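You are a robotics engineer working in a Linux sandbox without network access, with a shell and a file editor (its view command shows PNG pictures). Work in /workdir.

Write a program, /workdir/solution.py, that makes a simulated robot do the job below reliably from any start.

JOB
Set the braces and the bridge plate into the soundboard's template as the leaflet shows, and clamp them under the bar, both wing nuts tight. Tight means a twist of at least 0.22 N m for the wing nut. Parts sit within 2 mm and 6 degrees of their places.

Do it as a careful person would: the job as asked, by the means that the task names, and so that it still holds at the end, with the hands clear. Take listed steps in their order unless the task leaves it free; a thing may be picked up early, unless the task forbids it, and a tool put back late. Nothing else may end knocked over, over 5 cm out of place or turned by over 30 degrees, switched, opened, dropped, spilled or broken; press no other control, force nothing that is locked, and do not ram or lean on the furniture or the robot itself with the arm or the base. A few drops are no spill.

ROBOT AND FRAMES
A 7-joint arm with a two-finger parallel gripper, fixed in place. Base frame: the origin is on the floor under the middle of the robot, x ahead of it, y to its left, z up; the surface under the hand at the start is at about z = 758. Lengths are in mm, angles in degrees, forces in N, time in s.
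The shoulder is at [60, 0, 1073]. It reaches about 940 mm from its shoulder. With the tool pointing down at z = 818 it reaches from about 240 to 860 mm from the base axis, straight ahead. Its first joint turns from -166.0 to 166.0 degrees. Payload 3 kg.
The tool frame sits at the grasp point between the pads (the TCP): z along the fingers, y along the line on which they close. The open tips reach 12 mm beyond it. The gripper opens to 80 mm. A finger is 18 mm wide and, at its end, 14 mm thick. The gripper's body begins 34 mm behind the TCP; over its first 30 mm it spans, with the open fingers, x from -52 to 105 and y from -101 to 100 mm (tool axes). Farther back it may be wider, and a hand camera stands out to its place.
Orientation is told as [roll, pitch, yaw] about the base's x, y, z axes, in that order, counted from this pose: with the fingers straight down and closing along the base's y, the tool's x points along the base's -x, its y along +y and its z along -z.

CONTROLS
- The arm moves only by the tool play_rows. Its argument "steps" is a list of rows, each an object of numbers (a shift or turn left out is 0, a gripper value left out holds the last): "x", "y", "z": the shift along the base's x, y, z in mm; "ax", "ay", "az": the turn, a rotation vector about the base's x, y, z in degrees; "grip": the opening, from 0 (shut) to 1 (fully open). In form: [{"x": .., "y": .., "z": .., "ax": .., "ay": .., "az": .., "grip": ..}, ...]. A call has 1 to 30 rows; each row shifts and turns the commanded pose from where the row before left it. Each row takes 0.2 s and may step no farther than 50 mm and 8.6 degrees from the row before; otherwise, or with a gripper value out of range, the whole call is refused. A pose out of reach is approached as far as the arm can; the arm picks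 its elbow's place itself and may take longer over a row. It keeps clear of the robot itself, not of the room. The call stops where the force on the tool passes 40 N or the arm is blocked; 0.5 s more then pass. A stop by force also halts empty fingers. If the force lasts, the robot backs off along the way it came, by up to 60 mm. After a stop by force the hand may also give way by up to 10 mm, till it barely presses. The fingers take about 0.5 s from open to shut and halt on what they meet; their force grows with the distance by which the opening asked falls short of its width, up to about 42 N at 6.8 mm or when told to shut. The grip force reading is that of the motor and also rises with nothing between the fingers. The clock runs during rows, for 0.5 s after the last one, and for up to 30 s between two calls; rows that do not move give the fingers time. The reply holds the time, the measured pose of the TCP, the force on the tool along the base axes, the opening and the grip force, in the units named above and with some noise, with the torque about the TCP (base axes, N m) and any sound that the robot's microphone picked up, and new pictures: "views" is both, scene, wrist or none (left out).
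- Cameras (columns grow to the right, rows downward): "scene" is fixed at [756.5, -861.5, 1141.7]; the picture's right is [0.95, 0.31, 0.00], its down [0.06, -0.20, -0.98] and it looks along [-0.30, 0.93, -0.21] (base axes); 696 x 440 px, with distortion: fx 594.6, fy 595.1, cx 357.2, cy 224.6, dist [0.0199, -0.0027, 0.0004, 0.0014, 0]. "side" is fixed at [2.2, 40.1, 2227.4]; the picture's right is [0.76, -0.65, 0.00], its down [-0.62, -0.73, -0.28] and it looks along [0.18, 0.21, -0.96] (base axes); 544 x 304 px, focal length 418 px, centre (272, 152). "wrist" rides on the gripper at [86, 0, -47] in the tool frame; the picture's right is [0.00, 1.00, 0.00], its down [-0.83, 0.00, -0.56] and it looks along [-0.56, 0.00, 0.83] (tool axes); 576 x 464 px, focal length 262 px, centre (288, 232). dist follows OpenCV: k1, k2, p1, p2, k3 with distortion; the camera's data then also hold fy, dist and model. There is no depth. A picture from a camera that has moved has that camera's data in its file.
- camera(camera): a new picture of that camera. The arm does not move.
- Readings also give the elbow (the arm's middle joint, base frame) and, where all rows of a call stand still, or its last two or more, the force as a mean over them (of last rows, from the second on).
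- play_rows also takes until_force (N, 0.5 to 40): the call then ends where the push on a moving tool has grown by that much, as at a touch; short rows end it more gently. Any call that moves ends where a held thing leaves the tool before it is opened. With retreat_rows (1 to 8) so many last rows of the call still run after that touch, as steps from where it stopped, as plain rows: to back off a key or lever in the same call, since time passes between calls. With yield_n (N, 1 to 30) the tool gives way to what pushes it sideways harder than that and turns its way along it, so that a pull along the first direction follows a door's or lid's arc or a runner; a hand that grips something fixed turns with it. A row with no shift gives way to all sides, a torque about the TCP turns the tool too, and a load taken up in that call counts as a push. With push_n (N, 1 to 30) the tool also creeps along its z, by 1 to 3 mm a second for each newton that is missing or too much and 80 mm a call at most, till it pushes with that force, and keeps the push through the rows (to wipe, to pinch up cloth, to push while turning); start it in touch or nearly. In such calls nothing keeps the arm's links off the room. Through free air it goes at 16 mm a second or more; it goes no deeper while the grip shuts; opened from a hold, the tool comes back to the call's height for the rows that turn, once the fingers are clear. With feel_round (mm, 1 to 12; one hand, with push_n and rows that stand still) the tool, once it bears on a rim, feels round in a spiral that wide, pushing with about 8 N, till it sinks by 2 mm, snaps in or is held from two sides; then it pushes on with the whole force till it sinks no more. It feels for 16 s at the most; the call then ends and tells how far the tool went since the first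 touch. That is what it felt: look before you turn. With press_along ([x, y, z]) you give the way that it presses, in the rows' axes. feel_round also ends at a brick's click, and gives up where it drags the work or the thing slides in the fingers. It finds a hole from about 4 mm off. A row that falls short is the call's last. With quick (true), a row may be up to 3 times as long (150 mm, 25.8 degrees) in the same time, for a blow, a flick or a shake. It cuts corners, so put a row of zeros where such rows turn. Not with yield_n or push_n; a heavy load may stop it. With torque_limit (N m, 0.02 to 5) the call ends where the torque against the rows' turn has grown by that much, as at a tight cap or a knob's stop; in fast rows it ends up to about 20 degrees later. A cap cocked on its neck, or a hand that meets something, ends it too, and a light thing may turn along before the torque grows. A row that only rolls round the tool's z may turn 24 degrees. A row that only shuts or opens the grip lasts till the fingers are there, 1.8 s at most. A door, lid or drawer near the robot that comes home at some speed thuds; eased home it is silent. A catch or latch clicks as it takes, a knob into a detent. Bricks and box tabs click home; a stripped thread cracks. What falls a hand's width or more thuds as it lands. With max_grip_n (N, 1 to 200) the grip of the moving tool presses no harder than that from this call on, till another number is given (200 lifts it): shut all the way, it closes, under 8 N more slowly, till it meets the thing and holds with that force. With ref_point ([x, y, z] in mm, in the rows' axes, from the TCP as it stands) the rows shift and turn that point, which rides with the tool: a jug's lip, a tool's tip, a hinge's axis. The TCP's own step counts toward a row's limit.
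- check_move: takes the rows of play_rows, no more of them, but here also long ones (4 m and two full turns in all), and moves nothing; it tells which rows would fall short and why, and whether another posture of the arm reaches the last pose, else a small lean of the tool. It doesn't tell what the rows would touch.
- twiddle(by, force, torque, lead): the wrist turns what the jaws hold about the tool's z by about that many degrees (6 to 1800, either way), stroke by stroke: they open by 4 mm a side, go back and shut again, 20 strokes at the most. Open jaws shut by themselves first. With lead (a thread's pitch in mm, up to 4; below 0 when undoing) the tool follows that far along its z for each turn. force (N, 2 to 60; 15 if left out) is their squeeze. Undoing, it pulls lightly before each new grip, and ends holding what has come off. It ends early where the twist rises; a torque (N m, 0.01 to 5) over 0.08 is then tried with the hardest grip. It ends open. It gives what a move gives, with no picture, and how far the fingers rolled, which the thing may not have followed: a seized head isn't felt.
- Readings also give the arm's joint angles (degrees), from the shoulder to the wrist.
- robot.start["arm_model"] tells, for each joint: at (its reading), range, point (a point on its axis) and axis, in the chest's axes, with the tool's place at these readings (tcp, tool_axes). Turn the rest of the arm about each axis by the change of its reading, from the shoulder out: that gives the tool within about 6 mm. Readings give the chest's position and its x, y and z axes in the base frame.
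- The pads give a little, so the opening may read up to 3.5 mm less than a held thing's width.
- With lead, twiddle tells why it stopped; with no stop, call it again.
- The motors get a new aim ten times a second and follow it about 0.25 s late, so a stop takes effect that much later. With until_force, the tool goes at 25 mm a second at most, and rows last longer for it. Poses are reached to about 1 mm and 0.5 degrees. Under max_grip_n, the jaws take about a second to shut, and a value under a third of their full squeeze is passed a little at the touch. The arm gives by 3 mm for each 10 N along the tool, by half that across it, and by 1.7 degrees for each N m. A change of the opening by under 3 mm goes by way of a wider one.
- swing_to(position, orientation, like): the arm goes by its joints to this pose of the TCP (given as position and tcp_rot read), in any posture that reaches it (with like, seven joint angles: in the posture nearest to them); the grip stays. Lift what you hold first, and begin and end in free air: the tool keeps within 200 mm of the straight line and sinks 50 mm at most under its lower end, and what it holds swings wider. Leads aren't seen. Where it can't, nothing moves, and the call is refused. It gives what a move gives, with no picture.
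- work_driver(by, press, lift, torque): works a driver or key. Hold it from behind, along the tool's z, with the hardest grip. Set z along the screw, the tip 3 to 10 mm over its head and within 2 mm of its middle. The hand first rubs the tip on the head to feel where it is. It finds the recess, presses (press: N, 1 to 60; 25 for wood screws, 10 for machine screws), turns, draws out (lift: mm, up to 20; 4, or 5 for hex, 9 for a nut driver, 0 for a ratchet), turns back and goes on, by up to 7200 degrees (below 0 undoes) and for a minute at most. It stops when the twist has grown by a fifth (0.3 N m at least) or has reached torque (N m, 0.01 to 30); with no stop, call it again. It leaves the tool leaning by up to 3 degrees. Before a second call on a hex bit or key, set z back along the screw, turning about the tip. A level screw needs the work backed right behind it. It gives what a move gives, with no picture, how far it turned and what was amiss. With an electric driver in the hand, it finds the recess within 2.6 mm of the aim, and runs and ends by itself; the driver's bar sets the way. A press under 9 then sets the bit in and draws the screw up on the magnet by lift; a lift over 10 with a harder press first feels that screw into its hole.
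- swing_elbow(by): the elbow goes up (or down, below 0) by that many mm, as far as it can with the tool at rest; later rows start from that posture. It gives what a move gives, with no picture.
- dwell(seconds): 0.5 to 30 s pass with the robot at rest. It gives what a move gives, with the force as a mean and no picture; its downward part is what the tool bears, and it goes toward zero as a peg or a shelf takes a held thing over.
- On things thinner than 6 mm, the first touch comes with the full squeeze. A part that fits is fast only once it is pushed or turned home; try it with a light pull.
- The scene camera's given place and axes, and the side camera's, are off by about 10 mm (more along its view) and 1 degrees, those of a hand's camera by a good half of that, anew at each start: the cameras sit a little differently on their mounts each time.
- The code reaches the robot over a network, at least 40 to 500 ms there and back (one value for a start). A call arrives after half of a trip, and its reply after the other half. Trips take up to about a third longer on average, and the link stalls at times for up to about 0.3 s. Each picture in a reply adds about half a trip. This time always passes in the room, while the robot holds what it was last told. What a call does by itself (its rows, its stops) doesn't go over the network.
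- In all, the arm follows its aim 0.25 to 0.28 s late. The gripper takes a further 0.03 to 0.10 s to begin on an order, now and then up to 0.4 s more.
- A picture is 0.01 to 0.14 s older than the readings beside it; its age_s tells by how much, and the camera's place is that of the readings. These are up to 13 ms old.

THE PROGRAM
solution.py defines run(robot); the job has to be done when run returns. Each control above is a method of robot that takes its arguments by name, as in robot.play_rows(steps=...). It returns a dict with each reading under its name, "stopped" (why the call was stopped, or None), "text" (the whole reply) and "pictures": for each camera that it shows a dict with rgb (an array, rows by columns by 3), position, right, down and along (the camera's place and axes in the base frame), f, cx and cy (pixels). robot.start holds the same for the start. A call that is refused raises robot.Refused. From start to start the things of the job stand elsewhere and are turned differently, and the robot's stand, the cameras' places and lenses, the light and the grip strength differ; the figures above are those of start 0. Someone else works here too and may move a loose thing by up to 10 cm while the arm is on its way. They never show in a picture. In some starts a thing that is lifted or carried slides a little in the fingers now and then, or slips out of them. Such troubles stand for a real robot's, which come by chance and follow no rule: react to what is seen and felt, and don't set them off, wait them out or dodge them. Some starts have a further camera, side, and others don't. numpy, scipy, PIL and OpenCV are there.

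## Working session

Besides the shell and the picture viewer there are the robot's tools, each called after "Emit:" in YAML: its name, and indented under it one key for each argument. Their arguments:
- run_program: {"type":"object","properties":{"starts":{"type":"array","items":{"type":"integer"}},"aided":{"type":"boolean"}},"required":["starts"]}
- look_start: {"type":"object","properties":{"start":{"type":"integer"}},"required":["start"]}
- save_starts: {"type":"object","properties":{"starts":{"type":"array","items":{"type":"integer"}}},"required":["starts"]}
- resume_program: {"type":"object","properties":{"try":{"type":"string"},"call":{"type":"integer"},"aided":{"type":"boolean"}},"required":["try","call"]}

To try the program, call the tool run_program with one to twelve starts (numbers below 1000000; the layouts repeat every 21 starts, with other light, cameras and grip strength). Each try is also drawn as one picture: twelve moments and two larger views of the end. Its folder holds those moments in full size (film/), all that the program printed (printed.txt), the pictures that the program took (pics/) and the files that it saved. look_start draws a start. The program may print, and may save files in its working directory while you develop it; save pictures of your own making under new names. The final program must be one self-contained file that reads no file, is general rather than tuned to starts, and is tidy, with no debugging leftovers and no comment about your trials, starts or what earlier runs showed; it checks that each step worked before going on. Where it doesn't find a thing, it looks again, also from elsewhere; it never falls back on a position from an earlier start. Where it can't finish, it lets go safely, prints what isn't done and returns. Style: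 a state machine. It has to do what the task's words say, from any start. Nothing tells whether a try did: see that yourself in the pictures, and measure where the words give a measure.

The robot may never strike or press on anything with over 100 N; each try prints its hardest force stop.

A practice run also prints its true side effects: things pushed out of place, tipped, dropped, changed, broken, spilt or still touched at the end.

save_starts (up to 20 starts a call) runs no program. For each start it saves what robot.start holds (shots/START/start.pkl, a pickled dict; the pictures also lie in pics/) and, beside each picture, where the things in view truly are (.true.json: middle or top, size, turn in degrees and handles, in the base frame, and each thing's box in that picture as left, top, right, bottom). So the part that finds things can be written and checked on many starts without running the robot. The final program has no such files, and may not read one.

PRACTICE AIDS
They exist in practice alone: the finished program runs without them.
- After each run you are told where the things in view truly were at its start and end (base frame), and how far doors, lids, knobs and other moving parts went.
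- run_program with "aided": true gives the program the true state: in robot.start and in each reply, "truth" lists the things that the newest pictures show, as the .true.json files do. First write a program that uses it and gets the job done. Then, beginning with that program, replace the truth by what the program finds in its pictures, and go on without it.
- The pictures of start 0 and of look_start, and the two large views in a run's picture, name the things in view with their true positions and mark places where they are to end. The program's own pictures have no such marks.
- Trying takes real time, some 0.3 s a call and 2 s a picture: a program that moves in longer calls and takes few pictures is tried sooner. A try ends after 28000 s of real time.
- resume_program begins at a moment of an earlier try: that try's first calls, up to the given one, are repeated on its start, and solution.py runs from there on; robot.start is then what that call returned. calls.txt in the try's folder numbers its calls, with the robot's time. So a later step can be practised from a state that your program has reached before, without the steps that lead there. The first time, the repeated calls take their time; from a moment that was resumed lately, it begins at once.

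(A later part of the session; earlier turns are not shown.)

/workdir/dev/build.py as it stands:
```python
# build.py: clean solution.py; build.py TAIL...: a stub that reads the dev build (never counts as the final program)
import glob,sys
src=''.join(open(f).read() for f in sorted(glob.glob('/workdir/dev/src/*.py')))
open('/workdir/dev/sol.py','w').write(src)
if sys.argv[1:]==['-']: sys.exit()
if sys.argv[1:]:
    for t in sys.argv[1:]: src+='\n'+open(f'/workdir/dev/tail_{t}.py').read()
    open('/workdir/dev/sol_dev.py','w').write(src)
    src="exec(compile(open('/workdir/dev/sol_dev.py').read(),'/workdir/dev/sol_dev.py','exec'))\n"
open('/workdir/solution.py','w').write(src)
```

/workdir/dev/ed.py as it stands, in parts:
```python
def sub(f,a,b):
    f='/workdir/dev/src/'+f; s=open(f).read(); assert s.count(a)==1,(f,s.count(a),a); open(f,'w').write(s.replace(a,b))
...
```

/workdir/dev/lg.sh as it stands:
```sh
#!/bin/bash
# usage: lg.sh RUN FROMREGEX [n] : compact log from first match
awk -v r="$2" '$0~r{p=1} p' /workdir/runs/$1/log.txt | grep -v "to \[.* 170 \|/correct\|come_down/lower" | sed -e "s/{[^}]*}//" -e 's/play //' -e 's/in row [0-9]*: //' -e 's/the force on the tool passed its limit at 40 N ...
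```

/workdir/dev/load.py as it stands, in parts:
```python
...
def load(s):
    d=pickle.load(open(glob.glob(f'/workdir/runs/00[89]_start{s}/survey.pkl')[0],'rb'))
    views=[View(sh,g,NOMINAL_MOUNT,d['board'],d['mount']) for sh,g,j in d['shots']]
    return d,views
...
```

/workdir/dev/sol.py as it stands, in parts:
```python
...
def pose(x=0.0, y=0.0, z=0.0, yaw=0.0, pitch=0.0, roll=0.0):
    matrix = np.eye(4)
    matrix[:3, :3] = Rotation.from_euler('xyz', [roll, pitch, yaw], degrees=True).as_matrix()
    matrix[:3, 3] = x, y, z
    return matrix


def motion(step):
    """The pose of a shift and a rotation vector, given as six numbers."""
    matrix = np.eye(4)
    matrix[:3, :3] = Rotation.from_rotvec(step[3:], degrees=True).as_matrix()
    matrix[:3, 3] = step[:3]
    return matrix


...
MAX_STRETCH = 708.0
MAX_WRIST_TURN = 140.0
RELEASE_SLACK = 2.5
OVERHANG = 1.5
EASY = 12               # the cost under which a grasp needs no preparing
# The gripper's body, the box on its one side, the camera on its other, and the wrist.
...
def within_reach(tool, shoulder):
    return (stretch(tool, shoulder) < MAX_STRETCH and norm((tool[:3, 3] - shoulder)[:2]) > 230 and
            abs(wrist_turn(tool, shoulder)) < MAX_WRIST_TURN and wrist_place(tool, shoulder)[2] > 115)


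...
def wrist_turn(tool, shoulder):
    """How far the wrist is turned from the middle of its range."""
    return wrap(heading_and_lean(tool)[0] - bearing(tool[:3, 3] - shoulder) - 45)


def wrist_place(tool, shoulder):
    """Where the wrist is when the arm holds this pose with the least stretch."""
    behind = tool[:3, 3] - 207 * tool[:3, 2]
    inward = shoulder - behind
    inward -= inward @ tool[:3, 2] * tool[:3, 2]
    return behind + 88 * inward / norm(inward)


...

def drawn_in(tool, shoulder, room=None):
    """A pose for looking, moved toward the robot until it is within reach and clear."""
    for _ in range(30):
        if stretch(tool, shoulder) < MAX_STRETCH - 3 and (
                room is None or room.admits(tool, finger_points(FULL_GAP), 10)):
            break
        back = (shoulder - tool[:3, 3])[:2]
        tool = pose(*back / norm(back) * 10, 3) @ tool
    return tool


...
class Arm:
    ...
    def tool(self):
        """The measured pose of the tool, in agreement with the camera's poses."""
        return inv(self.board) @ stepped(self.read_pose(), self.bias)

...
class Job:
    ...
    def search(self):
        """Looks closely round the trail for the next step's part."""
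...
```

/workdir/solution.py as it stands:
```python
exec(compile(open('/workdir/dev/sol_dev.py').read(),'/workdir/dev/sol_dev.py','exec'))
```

```bash
cd /workdir && sed -n 1,110p dev/src/10_model.py
```

```text
"""Dry fit of a soundboard: set the bridge plate and the braces, then clamp them under the bar.

Lengths are in mm and angles in degrees. Poses are 4 x 4 matrices. Once the hand camera is
calibrated they are given in the board frame: its origin lies on the bench under the middle of
the work board, x points to the neck end, y to the side of the red dot, and z up.
"""
from collections import namedtuple
from contextlib import suppress
from dataclasses import dataclass, replace
from functools import cache, cached_property
from itertools import product

import cv2
import numpy as np
from numpy.linalg import inv, norm
from scipy.ndimage import gaussian_filter1d, map_coordinates
from scipy.optimize import least_squares
from scipy.spatial.transform import Rotation


class Trouble(Exception):
    """A step did not work."""


# ---------------------------------------------------------------------------- geometry

def pose(x=0.0, y=0.0, z=0.0, yaw=0.0, pitch=0.0, roll=0.0):
    matrix = np.eye(4)
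    matrix[:3, :3] = Rotation.from_euler('xyz', [roll, pitch, yaw], degrees=True).as_matrix()
    matrix[:3, 3] = x, y, z
    return matrix


def motion(step):
    """The pose of a shift and a rotation vector, given as six numbers."""
    matrix = np.eye(4)
    matrix[:3, :3] = Rotation.from_rotvec(step[3:], degrees=True).as_matrix()
    matrix[:3, 3] = step[:3]
    return matrix


def step_between(start, end):
    """The shift and the rotation vector from one pose to another, in their common frame."""
    turn = Rotation.from_matrix(end[:3, :3] @ start[:3, :3].T).as_rotvec(degrees=True)
    return np.r_[end[:3, 3] - start[:3, 3], turn]


def stepped(start, step):
    """The inverse of step_between."""
    end = motion(step)
    end[:3, :3] = end[:3, :3] @ start[:3, :3]
    end[:3, 3] += start[:3, 3]
    return end


def raised(start, height):
    return pose(z=height) @ start


def apply(matrix, points):
    return np.asarray(points, float) @ matrix[:3, :3].T + matrix[:3, 3]


def bearing(vector):
    return float(np.degrees(np.arctan2(vector[1], vector[0])))


def wrap(angle):
    return (angle + 180) % 360 - 180


def rectangle(length, width):
    return np.array([[-1, -1], [1, -1], [1, 1], [-1, 1]]) * [length / 2, width / 2]


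def circle(radius, corners):
    angles = np.arange(corners) * 2 * np.pi / corners
    return radius * np.c_[np.cos(angles), np.sin(angles)]


def at_height(points, z):
    return np.c_[points, np.broadcast_to(z, len(points))]


def lattice(xs, ys, zs, spacing):
    """Points that fill a box."""
    axes = [np.linspace(low, high, int(np.ceil((high - low) / spacing)) + 1)
            for low, high in (xs, ys, zs)]
    return np.stack(np.meshgrid(*axes), -1).reshape(-1, 3)


class Prism:
    """A convex polygon drawn out along a vector."""

    def __init__(self, polygon, extent):
        polygon = np.asarray(polygon, float)
        n = len(polygon)
        self.corners = np.r_[polygon, polygon + extent]
        faces = [range(n), range(n, 2 * n)]
        faces += [(i, (i + 1) % n, n + (i + 1) % n, n + i) for i in range(n)]
        self.faces = [self.corners[list(face)] for face in faces]
        normals = []
        for face in self.faces:
            normal = np.cross(face[1] - face[0], face[2] - face[1])
            outward = np.sign(normal @ (face.mean(0) - self.corners.mean(0)))
            normals.append(normal * outward / norm(normal))
        self.normals = np.array(normals)
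        # Each edge: its two corners and its two faces.
        self.edges = [edge for i in range(n) for edge in (
            (i, (i + 1) % n, 0, 2 + i), (n + i, n + (i + 1) % n, 1, 2 + i),
```

```bash
cd /workdir && python3 - <<'E'
import sys; sys.path.insert(0,'dev')
from ed import *
sub('40_plan','''MAX_WRIST_TURN = 140.0
''','''MAX_WRIST_TURN = 140.0
MIN_WRIST_BEND = -14.0
UPPER_ARM, FOREARM = 327.0, 393.0
''')
sub('40_plan','''            abs(wrist_turn(tool, shoulder)) < MAX_WRIST_TURN and wrist_place(tool, shoulder)[2] > 115)
''','''            abs(wrist_turn(tool, shoulder)) < MAX_WRIST_TURN and wrist_place(tool, shoulder)[2] > 115 and
            wrist_bend(tool, shoulder) > MIN_WRIST_BEND)
''')
sub('40_plan','''def drawn_in(''','''def wrist_bend(tool, shoulder):
    """The angle by which the tool points below the line from the elbow to the wrist."""
    chord = wrist_place(tool, shoulder) - shoulder
    cosines = np.array([chord @ tool[:3, 2], (chord @ chord + FOREARM ** 2 - UPPER_ARM ** 2) / 2 / FOREARM])
    to_tool, to_forearm = np.degrees(np.arccos(np.clip(cosines / norm(chord), -1, 1)))
    return to_tool - to_forearm


def drawn_in(''')
E
cat dev/ed.py; python3 dev/build.py -; cd dev; cat > /tmp/fk.py <<'E'
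import sys,re,pickle,glob,numpy as np
sys.path.insert(0,'/workdir/dev')
from sol import *
m=pickle.load(open('/workdir/shots/0/start.pkl','rb'))['arm_model']
T0=np.eye(4); T0[:3,:3]=np.array(m['tool_axes']).T; T0[:3,3]=m['tcp']
def fk(q):
    T=np.eye(4)
    for a,p,x,r in zip(m['at'],m['point'],m['axis'],q):
        T=T@pose(*p)@motion(np.r_[0,0,0,np.array(x)*(r-a)])@pose(*-np.array(p))
    return T@T0
rows=[]
for f in glob.glob('/workdir/runs/0[56]*/joints.txt'):
    for l in list(open(f))[::3]+[l for l in open(f) if 'joint 6' in l]:
        q=eval(re.search(r'\[[^]]*\]',l)[0])
        if q[5]<5: rows.append((wrist_bend(fk(q),np.array([60,0,0.])),q[5],q[4],q[2],'joint 6' in l,int(f[14:17])))
rows=np.array(rows); np.set_printoptions(precision=1,suppress=True)
for lo in range(-30,20,4):
    r=rows[(rows[:,0]>=lo)&(rows[:,0]<lo+4)]
    if len(r): print(lo,len(r),'j6',r[:,1].min(),r[:,1].max(),'stops',r[:,4].sum(),'runs',np.unique(r[:,5]))
E
python3 /tmp/fk.py
```

```text
def sub(f,a,b):
    f='/workdir/dev/src/'+f; s=open(f).read(); assert s.count(a)==1,(f,s.count(a),a); open(f,'w').write(s.replace(a,b))
def between(f,a,z,b):
    """replace from the start of a up to (not including) z"""
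    f='/workdir/dev/src/'+f; s=open(f).read(); i=s.index(a); j=s.index(z,i+1) if z else len(s); open(f,'w').write(s[:i]+b+s[j:])Traceback (most recent call last):
  File "<stdin>", line 3, in <module>
  File "/workdir/dev/ed.py", line 2, in sub
    f='/workdir/dev/src/'+f; s=open(f).read(); assert s.count(a)==1,(f,s.count(a),a); open(f,'w').write(s.replace(a,b))
                               ~~~~^^^
FileNotFoundError: [Errno 2] No such file or directory: '/workdir/dev/src/40_plan'
Traceback (most recent call last):
  File "/tmp/fk.py", line 15, in <module>
    if q[5]<5: rows.append((wrist_bend(fk(q),np.array([60,0,0.])),q[5],q[4],q[2],'joint 6' in l,int(f[14:17])))
                            ^^^^^^^^^^
NameError: name 'wrist_bend' is not defined
```

```bash
cd /workdir && python3 - <<'E'
import sys; sys.path.insert(0,'dev')
from ed import *
F='40_plan.py'
sub(F,'''MAX_WRIST_TURN = 140.0
''','''MAX_WRIST_TURN = 140.0
MIN_WRIST_BEND = -14.0
UPPER_ARM, FOREARM = 327.0, 393.0
''')
sub(F,'''            abs(wrist_turn(tool, shoulder)) < MAX_WRIST_TURN and wrist_place(tool, shoulder)[2] > 115)
''','''            abs(wrist_turn(tool, shoulder)) < MAX_WRIST_TURN and wrist_place(tool, shoulder)[2] > 115 and
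            wrist_bend(tool, shoulder) > MIN_WRIST_BEND)
''')
sub(F,'''def drawn_in(''','''def wrist_bend(tool, shoulder):
    """The angle by which the tool points below the line from the elbow to the wrist."""
    chord = wrist_place(tool, shoulder) - shoulder
    cosines = np.array([chord @ tool[:3, 2], (chord @ chord + FOREARM ** 2 - UPPER_ARM ** 2) / 2 / FOREARM])
    to_tool, to_forearm = np.degrees(np.arccos(np.clip(cosines / norm(chord), -1, 1)))
    return to_tool - to_forearm


def drawn_in(''')
E
python3 dev/build.py -; cd dev; python3 /tmp/fk.py
```

```text
-22 10 j6 -33.0 4.9 stops 6.0 runs [61.]
-18 1 j6 -29.6 -29.6 stops 0.0 runs [61.]
-10 4 j6 -22.3 -18.8 stops 0.0 runs [60. 61.]
-6 7 j6 -18.1 -2.5 stops 0.0 runs [57. 60. 61.]
-2 4 j6 -13.9 -10.8 stops 0.0 runs [55. 57. 61.]
2 18 j6 -9.7 3.6 stops 0.0 runs [55. 60. 61.]
6 26 j6 -5.3 1.6 stops 0.0 runs [52. 53. 56. 57. 58. 60. 61.]
10 57 j6 -2.0 3.9 stops 0.0 runs [52. 53. 56. 57. 58. 60. 61.]
14 34 j6 2.2 4.9 stops 0.0 runs [52. 53. 55. 56. 57. 58. 60. 61.]
```

```bash
cd /workdir; dev/lg.sh 061_start296 "FORCED pinch" 90 200
```

```text
FORCED pinch gap 46 roll,pitch (0, 36)
slide_clear wing nut t 1080.7 pic 109
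 fit slide_clear/hover wing nut [-0.19 -0.44 0. 0. 0. -0.01] 0.86 pics [109]
 slide_clear/grip [-0.78 0.03 -0.75 -0.02 -0.01 0.28] F [ 0.15 0.03 -0.01] gap 2.2
 slide_clear [-0.36 -1.15 0.15 0.08 0.01 0.28] F [ 0. 0.8 -0.2] gap 2.9
search wing nut t 1101.9 pic 110
 trace wing nut from [410.9 -63.74 0. ] to [445.37 -69.79 -0. ] 20 -> [446.36 -85.43 -0.02] [-0.1 -0.06 97.13] 0.37 pics [110, 111, 112]
choose wing nut t 1112.5 pic 113
 part [500.6 -7.89 0. ] 50 grasp (array([ 0. , 0. , 14.2]), 0, array([0., 0.]), 28, (0.0)) slide False cpu 0
FORCED pinch gap 12 roll,pitch (0, 24)
slide_clear wing nut t 1112.5 pic 113
 fit slide_clear/hover wing nut [-0.46 0.17 0. 0. 0. 0.1 ] 0.75 pics [113]
 slide_clear/grip [-0.29 0.22 0.74 -0.14 -0.47 -0.24] F [-0.04 -0.29 0.06] gap 3.0
 slide_clear [ 1.27 -0.75 0.24 -0.09 -0.41 -0.28] F [0.8 0.4 0.2] gap 3.0
search wing nut t 1136.9 pic 114
 trace wing nut from [500.6 -7.89 0. ] to [510.61 -41.43 -0. ] 50 -> [510.98 -41.93 -0.03] [ 1.04 -0.41 49.97] 0.88 pics [114, 115, 116]
choose wing nut t 1145.6 pic 117
 part [446.36 -85.43 -0.02] 97 grasp (array([ 0. , 0. , 14.2]), 0, array([0., 0.]), 28, (0.0)) slide False cpu 0
FORCED pinch gap 12 roll,pitch (0, -36)
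slide_clear wing nut t 1145.6 pic 117
 fit slide_clear/hover wing nut [ 0.24 0.21 0. 0. 0. -0.6 ] 0.46 pics [117]
 slide_clear/grip [ 0.04 0.02 -0.03 0.01 -0.03 -0.25] F [ 0.36 -0.01 0.13] gap 3.0
 slide_clear [ 0.65 0.6 0.77 0.11 -0.02 -0.25] F [ 0.2 0.2 -0.9] gap 3.0
search wing nut t 1171.4 pic 118
 trace wing nut from [446.36 -85.43 -0.02] to [ 420.02 -108.49 -0.02] 97 -> [ 420.66 -107.67 -0.2 ] [-0.3 -0.5 96.68] 0.82 pics [118, 119, 120]
choose wing nut t 1180.7 pic 121
 part [510.98 -41.93 -0.03] 50 grasp (array([ 0. , 0. , 14.2]), 0, array([0., 0.]), 28, (0.0)) slide False cpu 0
take wing nut t 1180.7 pic 121
 fit take/hover wing nut [-0.1 -0.2 0. 0. -0. 0.22] 0.9 pics [121]
 take/grip [-0.84 0.35 -0.68 0.21 0.23 -0.08] F [-0.14 -0.06 0.19] gap 15.0
carry wing nut t 1202.9 pic 122
 EXC carry/travel the part has left the hand at [ 265.09 -186.02 34.48] gap 0.1 t 1209.5 stopped the held thing left the tool; the commanded pose is now the measured one
 TROUBLE the part has left the hand
recover wing nut t 1209.5 pic 122
search wing nut t 1211.5 pic 122
 trace wing nut from [ 340.64 -120.23 34. ] to [ 264.97 -185.81 20.96] 121 -> [ 256.55 -187.89 -0.95] [ -0.62 -0.51 -132.14] ON WINGS 0.69 pics [122, 123, 124]
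choose wing nut t 1220.4 pic 125
 part [ 420.66 -107.67 -0.2 ] 97 grasp (array([ 0. , 0. , 14.2]), 0, array([0., 0.]), 28, (0.0)) slide False cpu 1
take wing nut t 1220.4 pic 125
 fit take/hover wing nut [ 0.11 0.01 0. 0. -0. -0.33] 0.71 pics [125]
 take/grip [ 0.63 0.22 0.21 0.02 0.23 -0.01] F [ 0.04 -0.04 0.19] gap 15.1
carry wing nut t 1235.3 pic 126
start_nut wing nut t 1260.0 pic 126
 start_nut/lower TOUCH [-0.67 -0.01 -2.8 -0.05 0.05 -0.07] F [ 0.1 -0.5 -0.2] gap 15.1
 start_nut/press [ 0.03 0.49 -7.3 -0.6 0.51 -179.97] F [-1.6 -0.2 4.2] gap 15.1
run_nut_down wing nut t 1271.0 pic 126
 run_nut_down [-0.3 -1.35 -0.36 0.03 -0.07 -0.17] F [ 2.69 -9.2 2.4 ] gap 15.1
 run_nut_down [-0.4 -1.15 0.43 0.17 0.11 -0.17] F [ 1.69 -7.9 2.8 ] gap 14.9
 run_nut_down [-0.3 -1.05 0.03 -0.19 -0.13 0.13] F [ 1.2 -6.9 2.5] gap 15.1
 run_nut_down [-0.4 -1.45 1.03 -0.05 0.05 -0.07] F [ 1.49 -9.9 3.7 ] gap 14.9
 run_nut_down [-0.4 -1.35 0.03 -0.17 -0.03 0.03] F [ 1.4 -6.7 0.1] gap 15.2
 run_nut_down [-0.4 -1.05 0.93 -0.07 -0.05 0.33] F [ 0.3 -4.4 2.8] gap 14.6
 run_nut_down [-0.5 -1.55 -0.17 -0.07 -0.05 0.33] F [ 1.39 -8.8 2.1 ] gap 15.2
 run_nut_down [-0.2 -1.05 0.33 0.13 -0.09 0.03] F [-1.2 -5.4 0.8] gap 14.9
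 run_nut_down [-0.3 -1.65 0.93 -0.09 -0.15 0.13] F [ 1.1 -6.1 0.5] gap 14.8
 run_nut_down [-0.3 -1.15 1.73 -0.21 -0.23 0.33] F [ 1.4 -6.7 -0.5] gap 14.9
 run_nut_down [-0.5 -1.25 2.83 -0.29 -0.11 0.23] F [ 1.5 -4.5 0.2] gap 15.1
 run_nut_down the torque grew by the amount asked [ 0.8 0.85 3.53 0.05 -0.06 155.03] F [-1.5 0.7 -0.1] gap 14.4
choose wing nut t 1400.9 pic 126
 part [ 256.55 -187.89 -0.95] -132 grasp (array([ 5.33, 0. , 16.51]), 180, array([ 0., 32.]), 50, (3.8)) slide False cpu 1
take wing nut t 1400.9 pic 126
 fit take/hover wing nut [-3.1 0.64 0. 0. 0. 1.31] 0.41 pics [126]
 take/come_down/come_near ow 1: joint 6 at its end (1 is at the shoulder) [-2.68 -1.02 24.63 -0.08 0.09 -1.02] F [-0.4 0. 0.1] gap 50.2
 TROUBLE the arm was stopped (row 1 (row 1: joint 6 at its end (1 is at the shoulder); short by 6.0 mm and 0.0 degrees))
recover wing nut t 1411.4 pic 127
search wing nut t 1422.6 pic 127
 trace wing nut from [ 256.55 -187.89 -0.95] to [ 256.55 -187.89 -0.95] -132 -> [ 256.87 -188.64 0.52] [ 0.1 -1.12 -132.13] ON WINGS 0.77 pics [127, 128, 129]
choose wing nut t 1433.2 pic 130
 part [ 256.87 -188.64 0.52] -132 grasp (array([ 5.33, 0. , 15.62]), 180, array([ 0., 32.]), 50, (2.0)) slide False cpu 1
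take wing nut t 1433.2 pic 130
 fit take/hover wing nut [ 0.2 -0.04 0. 0. 0. -1.07] 0.41 pics [130]
 take/come_down/come_near ow 2: joint 6 at its end (1 is at the shoulder) [ 0.52 0.37 12.83 0.04 0.04 0.03] F [ 0.4 -0.7 0.4] gap 50.1
 TROUBLE the arm was stopped (row 2 (row 2: joint 6 at its end (1 is at the shoulder); short by 13.0 mm and 0.0 degrees))
recover wing nut t 1446.9 pic 131
survey wing nut t 1457.5 pic 131
 trace wing nut from [ 256.87 -188.64 0.52] to [ 256.87 -188.64 0.52] -132 -> [ 257.32 -188.47 -0.21] [ 0.3 -0.72 -131.59] ON WINGS 0.73 pics [131, 140, 132]
 loose [] cpu 71
search wing nut t 1502.3 pic 142
 trace wing nut from [-204.77 -2.45 64.15] to [-204.77 -2.45 64.15] 26 -> [-194.63 2.52 70.08] [ 0.97 9.46 103.94] 0.05 pics [142, 143, 144]
choose wing nut t 1543.5 pic 145
survey wing nut t 1543.5 pic 145
 trace wing nut from [-204.77 -2.45 64.15] to [-204.77 -2.45 64.15] 26 -> [-205.31 -1.49 68.41] [ 2.41 3.13 24.45] 0.21 pics [151, 152, 149]
 loose [] cpu 67
search wing nut t 1591.9 pic 156
 trace wing nut from [ 257.11 -188.09 0.44] to [ 257.11 -188.09 0.44] -132 -> [ 256.77 -188.69 0.38] [ 0.15 -0.56 -132.16] ON WINGS 0.79 pics [156, 157, 158]
choose wing nut t 1631.4 pic 159
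 part [ 256.77 -188.69 0.38] -132 grasp (array([ 5.33, 0. , 15.62]), 180, array([ 0., 32.]), 50, (2.0)) slide False cpu 1
take wing nut t 1631.4 pic 159
 fit take/hover wing nut [ 0.87 0.22 0. -0. -0. 1.03] 0.43 pics [159]
 take/come_down/come_near ow 1: joint 6 at its end (1 is at the shoulder) [-0.14 -0.03 24.36 0.02 -0.28 -0.53] F [-0.2 -0.4 -0.1] gap 50.2
```

```bash
cd /workdir && dev/lg.sh 061_start296 "take wing nut t 1631" 30 200; cat dev/u.py; cat dev/dry.py
```

```text
take wing nut t 1631.4 pic 159
 fit take/hover wing nut [ 0.87 0.22 0. -0. -0. 1.03] 0.43 pics [159]
 take/come_down/come_near ow 1: joint 6 at its end (1 is at the shoulder) [-0.14 -0.03 24.36 0.02 -0.28 -0.53] F [-0.2 -0.4 -0.1] gap 50.2
 TROUBLE the arm was stopped (row 1 (row 1: joint 6 at its end (1 is at the shoulder); short by 6.0 mm and 0.0 degrees))
recover wing nut t 1643.8 pic 160
search wing nut t 1654.6 pic 160
 trace wing nut from [ 256.77 -188.69 0.38] to [ 256.77 -188.69 0.38] -132 -> [ 256.88 -188.55 0.6 ] [ 0.02 -0.24 -132.02] ON WINGS 0.79 pics [160, 161, 162]
choose wing nut t 1665.4 pic 163
 part [ 256.88 -188.55 0.6 ] -132 grasp (array([ 5.33, 0. , 15.62]), 180, array([ 0., 32.]), 50, (2.0)) slide False cpu 1
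take wing nut t 1665.4 pic 163
 fit take/hover wing nut [ 1.03 0.12 -0. -0. -0. 1.05] 0.45 pics [163]
 take/lower TOUCH [ 1.25 0.47 2.71 -0.11 0.02 0.02] F [ 0.2 -1. -0.4] gap 50.1
 take/grip [-0.4 0.1 0. 0. 0. 0. ] F [-0.03 0.19 0.14] gap 38.3
carry wing nut t 1687.7 pic 164
put_aside wing nut t 1703.7 pic 164
 put_aside/lower TOUCH [-0.74 -0.6 14.95 -0.05 0.03 0.42] F [0.4 0.4 0.5] gap 38.3
search wing nut t 1710.5 pic 164
 trace wing nut from [-192.6 -90.01 33.41] to [-192.6 -90.01 33.41] -150 -> [-201.33 -94.75 17.87] [ 0.36 1.7 -60.07] 0.85 pics [164, 165, 166]
choose wing nut t 1720.6 pic 167
 part [-201.33 -94.75 17.87] -60 grasp (array([ 0. , 0. , 14.2]), 180, array([0., 0.]), 28, (0.0)) slide False cpu 0
take wing nut t 1720.6 pic 167
 fit take/hover wing nut [-0.31 -0.22 0. -0. 0. 0.08] 0.76 pics [167]
 take/grip [ 0.17 0.63 -0.3 0.04 0.17 -0.38] F [ 0.08 -0.06 0.09] gap 14.8
carry wing nut t 1741.9 pic 168
start_nut wing nut t 1750.6 pic 168
 start_nut/lower TOUCH [-0.34 -0.54 -3.82 -0.14 0.45 0.15] F [ 0.3 -0.6 -0.2] gap 14.8
 start_nut/press [ 1.16 0.46 -7.12 0.65 0.38 -179.94] F [ 0.3 -1.9 2.5] gap 14.8
run_nut_down t 1761.1 pic 168
 run_nut_down [-0.98 -1.04 1.5 -0.02 0.02 -0.34] F [-2.21 -7.5 3.2 ] gap 15.0
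 run_nut_down [-0.38 -0.54 -0.3 -0.16 0.03 -0.34] F [-2.2 -3.2 0.2] gap 15.2
# coverage of grasps for parts that fall on the board
from load import *
import time
R=Run('045_start38'); B=Bench([R.view(i) for i in range(1,13)]); sh=R.d['shoulder']
rng=np.random.default_rng(1); N=int(sys.argv[1])
for n,(kind,seat) in enumerate(SLOTS):
    B.seated=[Thing(k,s) for k,s in SLOTS[:n]]; B.loose=[]; room=B.room(); ter=cv2.dilate(B.terrain(),np.ones((7,7)))
    seats=seats_for(kind,seat)
    for k in postures(kind)[:3] if kind is FINGER else []:
        c={'easy':0,'direct':0,'detour':0,'slide':0,'none':0}; t0=time.time(); bad=[]
        for i in range(N):
            d=rng.uniform(0,1)**2*150; a=rng.uniform(0,6.28)
            pl=np.array([[*(seat[:2,3]+d*np.array([np.cos(a),np.sin(a)])),bearing(seat[:3,0])+rng.normal()*(2+0.3*d)+180*rng.integers(2)*(kind.mark is None and kind is not PLATE)]])
            t=Thing(k,settle(k,pl,ter)[0]); goals=goals_for(t,seats,room,sh); g=plan_grasp(t,goals,room,sh)
            if g and g.cost<17: c['easy']+=1; continue
            h=plan_detour(t,goals,room,sh)
            if g and (not h or g.cost<h.cost): c['direct']+=1
            elif h: c['detour']+=1
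            else:
                s=plan_slide(t,room,B.floor(t),sh,lambda m:(lambda g:g and 13-g.cost)(plan_grasp(m,goals,room,sh,12)))
                c['slide' if s else 'none']+=1; bad.append((*np.round(t.pose[:3,3]).astype(int).tolist(),round(pl[0,2])))
        print(kind.name[:12],'lying' if k is not kind else 'up',c,round((time.time()-t0)/N,1),bad[:4],flush=True)
# dry run of the planning on made-up layouts: dry.py FIRST LAST
from load import *
import time,io,contextlib
import gzip; LAY=pickle.load(gzip.open('/workdir/dev/lays.pkl.gz','rb'))
dist=lambda m:cv2.distanceTransform(np.uint8(~m),cv2.DIST_L2,5)
OPEN=Run('058_start272').view(8).open_area
def make(seed):
    rng=np.random.default_rng(seed); D=LAY[int(rng.integers(21))]
    B=Bench.__new__(Bench); B.fixed,B.surface,B.region=D['fixed'],D['surface'],D['region']; B.clutter=D['clutter'].copy(); B.clutter[:,:1270]=False; B.seated=[]
    clut=dist(B.clutter) if B.clutter.any() else np.full(MAP_SHAPE,99.)
    leaf=dist((B.fixed>0)&(B.fixed<1000)&~footprint([FIXTURE[0].corners],2))
    while True:
        B.loose=[]; B.rests=[]; taken=np.zeros(MAP_SHAPE,bool)
        for kind in [CLAMP,PLATE,RED,BLUE,SHOULDER,LONG_BAR,SHORT_BAR,GRAFT,*[FINGER]*4,NUT,NUT]:
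            for _ in range(300):
                c=[p for k,p in LAY[int(rng.integers(21))]['loose'] if k==kind.name]; p=c[rng.integers(len(c))]
                s,a={CLAMP:((40,6),2),PLATE:((25,25),8),RED:((20,30),8),BLUE:((20,30),8)}.get(kind,((25,25),40))
                xy=p[:2,3]+rng.normal(size=2)*s
                t=Thing(kind,pose(*xy,p[2,3].round(),bearing(p[:3,0])+rng.normal()*a))
                cs=t.corners+(Thing(REST,raised(t.pose,-14)).corners if kind is PLATE else []); f=footprint(cs)
                if f.any() and B.region[f].all() and not taken[f].any() and clut[f].min()>10 and (seed<300 or leaf[f].min()>15) and 310<norm(xy-D['base'][:2]) and norm(xy-D['shoulder'][:2])<852 and -225<xy[1] and -510<xy[0]<530: break
            else: break
            B.loose.append(t); taken|=footprint(cs,15)
            if kind is PLATE: B.rests=[Thing(REST,raised(t.pose,-14))]
        if len(B.loose)==14: return B,D
class FakeArm:
    def __init__(s,sh): s.shoulder=sh; s.aim=hand_pose(*PARKING_POSE); s.gap=80
    tool=property(lambda s:s.aim)
    def unwind(s,p): pass
    def raise_elbow(s): pass
    def follow(s,path,gaps=None):
        s.worst=max(getattr(s,'worst',0),*[stretch(t,s.shoulder) for t in path]); s.aim=path[-1]
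        if gaps and gaps[0]: s.gap=gaps[0]
    def look(s): return s.aim
def cover(job,D):
    views=job.look_from([hand_pose(*n) for n in SURVEY_POSES]); out=[]
    for t in job.bench.loose:
        for e in (-0.5,0.5):
            p=apply(t.pose,(e*t.kind.length,0,0)); n=0
            for tool in views:
                l=apply(inv(tool@D['mount']),p); u=l[:2]/l[2]*262+(288,232)
                n+= l[2]>0 and sample(OPEN,u[None])[0]
            if n<1 and t.kind is not CLAMP: out.append((t.kind.name[:6],p[:2].round().tolist(),int(n)))
    return out
def dry(seed,verbose=False):
    B,D=make(seed); job=Job.__new__(Job); sol.Arm=lambda r:FakeArm(D['shoulder']); job.__init__(None); job.bench=B; notes=[]
    cv=cover(job,D)
    if cv: notes.append(f'COVER {cv}')
    while job.steps:
        job.in_doubt=False
        try:
            nxt=job.choose(); part=job.part; at=f'{part.kind.name[:6]}@{part.pose[:2,3].round().tolist()},{round(bearing(part.pose[:3,0]))}'
            if nxt==job.finish: notes.append('FAIL '+at); break
            def hover(hold):
                tool,room=part.stance@hold,B.room(); h=next((h for h in (50,65) if room.admits(raised(tool,h),finger_points(LOOKING_GAP),5)),80)
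                job.travel(raised(tool,h),LOOKING_GAP); return tool
            if nxt==job.slide_clear:
                sl,shift,goal=job.slide; job.arm.aim=raised(shift@hover(sl.hold),30); part.pose=goal
                how='rake' if sl.play else 'pinch' if sl.pinch else 'press'
                if sl.may_topple or how!='rake' or verbose: notes.append(how+'!'*bool(sl.may_topple)+' '+at)
                job.look_round(part.pose,part.kind.length+60,(-70,0,70))
            elif nxt==job.take:
                g=job.grasp; job.arm.aim=raised(hover(g.askew@g.hold),12); job.arm.gap=g.width; job.hold=g.hold; B.loose.remove(part)
                if g.cost>17 or g.aside: notes.append(f'cost {g.cost:.0f} {"aside "*g.aside}'+at)
                job.carry(); job.arm.aim=raised(g.seat@job.hold,40); job.hold=None
                if g.aside: B.loose.append(Thing(part.kind,g.seat))
                else: job.step_done(Thing(part.kind,g.seat if part.kind is not NUT else pose(*g.seat[:2,3],NUT_SEAT)))
            else: notes.append('?? '+nxt.__name__); break
        except Trouble as e:
            part=job.part; job.setbacks+=1
            if job.hold is not None: job.hold=None; B.loose.append(part)
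            if job.setbacks==1: notes.append(f'T:{e}@{part.pose[:2,3].round().tolist()},{round(bearing(part.pose[:3,0]))}')
            if job.setbacks>3: notes.append('FAIL'); break
    if job.arm.worst>725: notes.append(f'stretch {job.arm.worst:.0f}')
    return job,notes
if __name__=='__main__':
    for seed in range(int(sys.argv[1]),int(sys.argv[2])) if len(sys.argv)==3 else map(int,sys.argv[1:]):
        t=time.time(); job,notes=dry(seed); print(seed,round(time.time()-t),'; '.join(notes),flush=True)
```

```bash
cd /workdir && cat dev/src/35_trace.py; cat dev/load.py; cat dev/lays.py
```

```text
# ---------------------------------------------------------------------------- a strayed part

EDGE_BINS = 12
ANYHOW = (2, 2, 2, 3, 2, 3)
NEAR_SEAT = (1.5, 1.5, 2, 2, 2, 1)
# Poses tried, their spreads in mm, the blur in pixels, and how many are kept.
SEARCH_ROUNDS = [(30000, (2, 5, 10, 20), 3, 100), (6000, (1, 2, 5), 2, 20), (3000, (0.5, 1), 1.5, 6)]


def edge_distances(view):
    """Distances to the nearest edge, as one picture for each direction, one below the other."""
    smooth = cv2.GaussianBlur(view.lab * np.float32((1, 2, 2)), (0, 0), 0.8)
    across, down = (cv2.Sobel(smooth, cv2.CV_32F, *order) for order in ((1, 0), (0, 1)))
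    channel = (across ** 2 + down ** 2).argmax(2)[..., None]
    across, down = (np.take_along_axis(slope, channel, 2)[..., 0] for slope in (across, down))
    edges = cv2.Canny(across.astype(np.int16), down.astype(np.int16), 10, 20, L2gradient=True) > 0
    direction = np.degrees(np.arctan2(across, -down))
    askew = [np.abs(wrap(2 * direction - 360 * k / EDGE_BINS)) > 36 for k in range(EDGE_BINS)]
    return np.concatenate([cv2.distanceTransform(np.uint8(~edges | mask), cv2.DIST_L2, 5) for mask in askew])


def settle(kind, places, terrain):
    """The poses in which a part would rest on the terrain at some places (x, y, yaw)."""
    along = np.linspace(3 - kind.length / 2, kind.length / 2 - 3, max(kind.length // 6, 9))
    axes = np.c_[np.cos(np.radians(places[:, 2])), np.sin(np.radians(places[:, 2]))]
    ground = sample(terrain, places[:, None, :2] + along[:, None] * axes[:, None] - MAP_ORIGIN)
    slopes = np.linspace(-1, 1, 21) * np.abs(np.linspace(-1, 1, 21)) * min(0.6, 40 / kind.length)
    heights = np.array([(ground - slope * along).max(1) + abs(slope) for slope in slopes])
    pitch = -np.degrees(np.arctan(slopes[heights.argmin(0)]))
    poses = np.tile(np.eye(4), (len(places), 1, 1))
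    poses[:, :3, :3] = Rotation.from_euler('yz', np.c_[pitch, places[:, 2]], degrees=True).as_matrix()
    poses[:, :3, 3] = np.c_[places[:, :2], heights.min(0)]
    return poses


def can_rest(thing, terrain):
    """Whether a thing is fairly level, below the studs' tops and no deeper than a slot allows."""
    points = apply(thing.pose, lattice(np.array([-0.5, 0.5]) * thing.kind.length, (0, 0), (0, 0), 2))
    sunk = np.median(sample(terrain, points[:, :2] - MAP_ORIGIN) - points[:, 2])
    return thing.pose[2, 2] > 0.7 and thing.pose[2, 3] < STUD_TOP + 4 and sunk < 5.5


def edge_merit(kind, poses, views, distances, blur):
    """How near the rim of a part's top comes to edges in the views, for many poses."""
    points, tangents, _, _ = outline(Thing(kind, np.eye(4)), (0, 0, 1e4))
    sides = [np.flatnonzero(side) for side in four_sides(kind, points, tangents)]
    shares = []
    for side in (side[::len(side) // 6 + 1] for side in sides):
        rim, ahead = (np.swapaxes(poses[:, :3, :3] @ local.T + poses[:, :3, 3:], 1, 2)
                      for local in (points[side], points[side] + tangents[side]))
        near, seen = 0.1, 1
        for view, distance in zip(views, distances):
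            pixels = view.project(rim)
            shown = sample(view.open_area, pixels)
            right, down = np.moveaxis(view.project(ahead) - pixels, -1, 0)
            direction = np.round(np.arctan2(down, right) / np.pi * EDGE_BINS) % EDGE_BINS
            pixels[..., 1] += direction * len(view.rgb)
            near += np.sum(shown / (1 + (sample(distance, pixels) / blur) ** 2), axis=1)
            seen += shown.sum(1)
        shares.append(near / seen)
    return np.sqrt(shares[0] * shares[1]) * shares[2] * shares[3]


def trace(kind, trail, views, terrain):
    """Searches round a trail of poses for a part at rest. Returns it and its support."""
    chance = np.random.default_rng(0)
    ground = cv2.dilate(terrain, np.ones((7, 7)))
    distances = [edge_distances(view) for view in views]
    step = np.array([1, 1, 115 / kind.length])
    found = []
    for posture in postures(kind):
        places = np.array([(*place[:2, 3], bearing(place[:3, 0]) + flip) for place in trail
                           for flip in ((0, 180) if posture.toppled_from else (0,))])
        for count, spreads, blur, keep in SEARCH_ROUNDS:
            scatter = chance.normal(size=(count, 3)) * chance.choice(spreads, (count, 1))
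            places = chance.choice(places, count) + scatter * step
            poses = settle(posture, places, ground)
            order = np.argsort(-edge_merit(posture, poses, views, distances, blur))
            distinct = np.unique(np.round(places[order] / (6 * step)), axis=0, return_index=True)[1]
            best = order[np.sort(distinct)[:keep]]
            places, poses = places[best], poses[best]
        found += [fit(Thing(posture, place), views, ANYHOW, (5, 3, 2, 1.5)) for place in poses]
    found = [(thing, support * min(2 * filling(thing, views), 1) *
              (can_rest(thing, terrain) and not is_empty_slot(thing, views))) for thing, support in found]
    thing, support = max(found, key=lambda pair: pair[1] * (pair[0].pose[2, 2] ** 4 if kind is NUT else 1))
    if thing.kind.mark:
        ways = [thing, Thing(kind, thing.pose @ pose(yaw=180))]
        thing = max(ways, key=lambda way: hue(kind.mark, core(way)[1], views))
    return thing, support


def hue(colour, points, views):
    """How strongly some points show red or blue."""
    pixels = [sample(view.log_rgb, view.project(points))[view.shows(points)] for view in views]
    red, green, blue = np.concatenate([np.zeros((1, 3)), *pixels]).mean(0)
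    return red - green if colour == 'red' else blue - red


def is_empty_slot(thing, views):
    """The plate's slot has nearly the plate's own outline, but not its colour."""
    return thing.kind is PLATE and hue(PLATE.colour, core(thing)[0], views) < 0.45


def fit_in_seat(kind, seat, views):
    """Looks for a part in or near a seat. Returns it and its support."""
    thing, support = fit(Thing(kind, seat), views, NEAR_SEAT, (7, 4, 2, 1.5))
    return thing, 0.0 if is_empty_slot(thing, views) else support


import sys,glob,pickle,json,numpy as np,cv2
sys.path.insert(0,'/workdir/dev')
from tile import tile
import sol
from sol import *
def load(s):
    d=pickle.load(open(glob.glob(f'/workdir/runs/00[89]_start{s}/survey.pkl')[0],'rb'))
    views=[View(sh,g,NOMINAL_MOUNT,d['board'],d['mount']) for sh,g,j in d['shots']]
    return d,views
def truth(s,board):
    out={}
    for f in glob.glob(f'/workdir/shots/{s}/pics/*.true.json'):
        for t in json.load(open(f))['things']:
            out[(t['name'],tuple(t['centre']))]=t
    res=[]
    for t in out.values():
        p=inv(board)@pose(*t['centre'],t['yaw'])
        res.append((t['name'],p[:3,3],bearing(p[:3,0]),t['size']))
    return res
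def bgr(v): return v.rgb[...,::-1].copy()
KN={k.name:k for k in (RED,BLUE,SHOULDER,LONG_BAR,SHORT_BAR,GRAFT,FINGER,PLATE,CLAMP,NUT)}
KN.update({k.name+'~'*i:p for k in list(KN.values()) for i,p in enumerate(postures(k))})
def crop(v,thing,Z=5,reach=1.5,area=None,size=500,extra=()):
    px=np.clip(v.project(np.concatenate(thing.corners)),0,[576,464]); c=(px.min(0)+px.max(0))/2
    Z=min(Z,size/(np.ptp(px,axis=0).max()+16))
    M=np.array([[Z,0,size/2-Z*c[0]],[0,Z,size/2-Z*c[1]]])
    im=cv2.warpAffine(bgr(v),M,(size,size),flags=cv2.INTER_CUBIC)
    pts,_,_,n,f,st=match_outline(thing,v,reach)
    P=lambda p:tuple(np.round((M@[*p,1])*16).astype(int).tolist())
    for p,q,s_,nn in zip(v.project(apply(thing.pose,pts)),f,st,n):
        ok=s_>4 and abs((p-q)@nn)<0.9
        cv2.circle(im,P(p),24,(255,255,0) if ok else (255,0,255),-1,cv2.LINE_AA,4)
        if s_>4: cv2.line(im,P(p),P(q),(0,0,255),1,cv2.LINE_AA,4)
    return im
def tthing(s,d,name,i=0):
    n,p,y,size=[t for t in truth(s,d['board']) if t[0]==name][i]
    k=KN[n]; return Thing(k,pose(*p[:2],14 if k is PLATE else 0,y+(90 if k is PLATE else 0)))
def bench(s):
    B=Bench.__new__(Bench); B.fixed,B.clutter,B.surface,B.region,th,sh=pickle.load(open(f'/tmp/bench{s}.pkl','rb'))
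    B.loose=[Thing(KN[n],p) for n,p in th]; B.seated=[]; B.rests=[Thing(REST,raised(x.pose,-14)) for x in B.loose if x.kind is PLATE]; B.clutter&=~footprint([c for t in B.rests for c in t.corners],16)
    return B,sh
class Run:
    def __init__(self,name):
        self.dir=sorted(glob.glob(f'/workdir/runs/{name}*'),key=len)[0]; self.d=pickle.load(open(self.dir+'/log.pkl','rb')); self.fits=[f for f in self.d['fits'] if f[0]!='bench']; self.benches=[f for f in self.d['fits'] if f[0]=='bench']
    def view(self,i):
        shot,gap,state=self.d['shots'][i]; shot=dict(shot); shot['rgb']=cv2.imdecode(shot['rgb'],1)
        v=View(shot,gap,self.d.get('stated',NOMINAL_MOUNT),self.d['board'],self.d['mount']); v.index=i; return v
    def fit_at(self,pic): return [f for f in self.fits if pic in f[5]][-1]
def wire(v,things,col=(0,255,255)):
    im=bgr(v)
    for t in things:
        for so,c in zip(t.kind.solids,t.corners):
            px=v.project(c)
            for a,b,_,_ in so.edges: cv2.line(im,tuple((np.clip(px[a],-9e3,9e3)*8).astype(int).tolist()),tuple((np.clip(px[b],-9e3,9e3)*8).astype(int).tolist()),col,1,cv2.LINE_AA,3)
    return im
# cache one bench per layout
from load import *
import re,os
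best={}
for d in sorted(glob.glob('/workdir/runs/0[2-5]*_start*')):
    s=int(d.split('start')[1])
    if os.path.exists(d+'/log.pkl'): best.setdefault(s%21,[]).append(os.path.basename(d))
out={}
for L in range(21):
    for name in best[L][::-1]:
        R=Run(name)
        if not R.benches or len(R.benches[0][1])!=14: continue
        n=R.benches[0][4]; views=[R.view(i) for i in range(n-12,n)]
        B=Bench(views); B.loose=[Thing(KN[k],p) for k,p in R.benches[0][1]]
        B.rests=[Thing(REST,raised(t.pose,-REST.height)) for t in B.loose if t.kind is PLATE]
        known=footprint([c for t in B.loose+B.rests for c in t.corners],9)
        B.clutter=grown(grown(carve(views,3)[1]&B.surface&~known,-2),3)
        out[L]=dict(fixed=B.fixed,clutter=B.clutter,surface=B.surface,region=B.region,loose=R.benches[0][1],shoulder=R.d['shoulder'],base=inv(R.d['board'])[:3,3],mount=R.d['mount'],name=name)
        # gaps
        ts=B.loose; fp=[footprint(t.corners+(B.rests[0].corners if t.kind is PLATE else [])) for t in ts]
        dist=lambda m:cv2.distanceTransform(np.uint8(~m),cv2.DIST_L2,5)
        gaps=[dist(np.any([g for j,g in enumerate(fp) if j!=i],0))[f].min() for i,f in enumerate(fp)]
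        wall=dist(B.fixed>1000); board=dist(footprint([FIXTURE[0].corners])); leaf=dist((B.fixed>0)&(B.fixed<1000)&~footprint([FIXTURE[0].corners],2))
        0 and print(L,name,'gap',np.sort(gaps)[[0,2,4]].round(),'wall',round(min(wall[f].min() for f in fp)),'board',round(min(board[f].min() for f in fp)),'leaf',round(min(leaf[f].min() for f in fp)),
          'r',round(max(norm((t.pose[:3,3]-out[L]['base'])[:2]) for t in ts)),round(min(norm((t.pose[:3,3]-out[L]['base'])[:2]) for t in ts)),'sh',out[L]['shoulder'][:2].round(),'X',np.round([min(t.pose[0,3] for t in ts),max(t.pose[0,3] for t in ts)]),'Y',np.round([min(t.pose[1,3] for t in ts),max(t.pose[1,3] for t in ts)]),flush=True)
        break
import gzip; pickle.dump(out,gzip.open('/workdir/dev/lays.pkl.gz','wb'))
```

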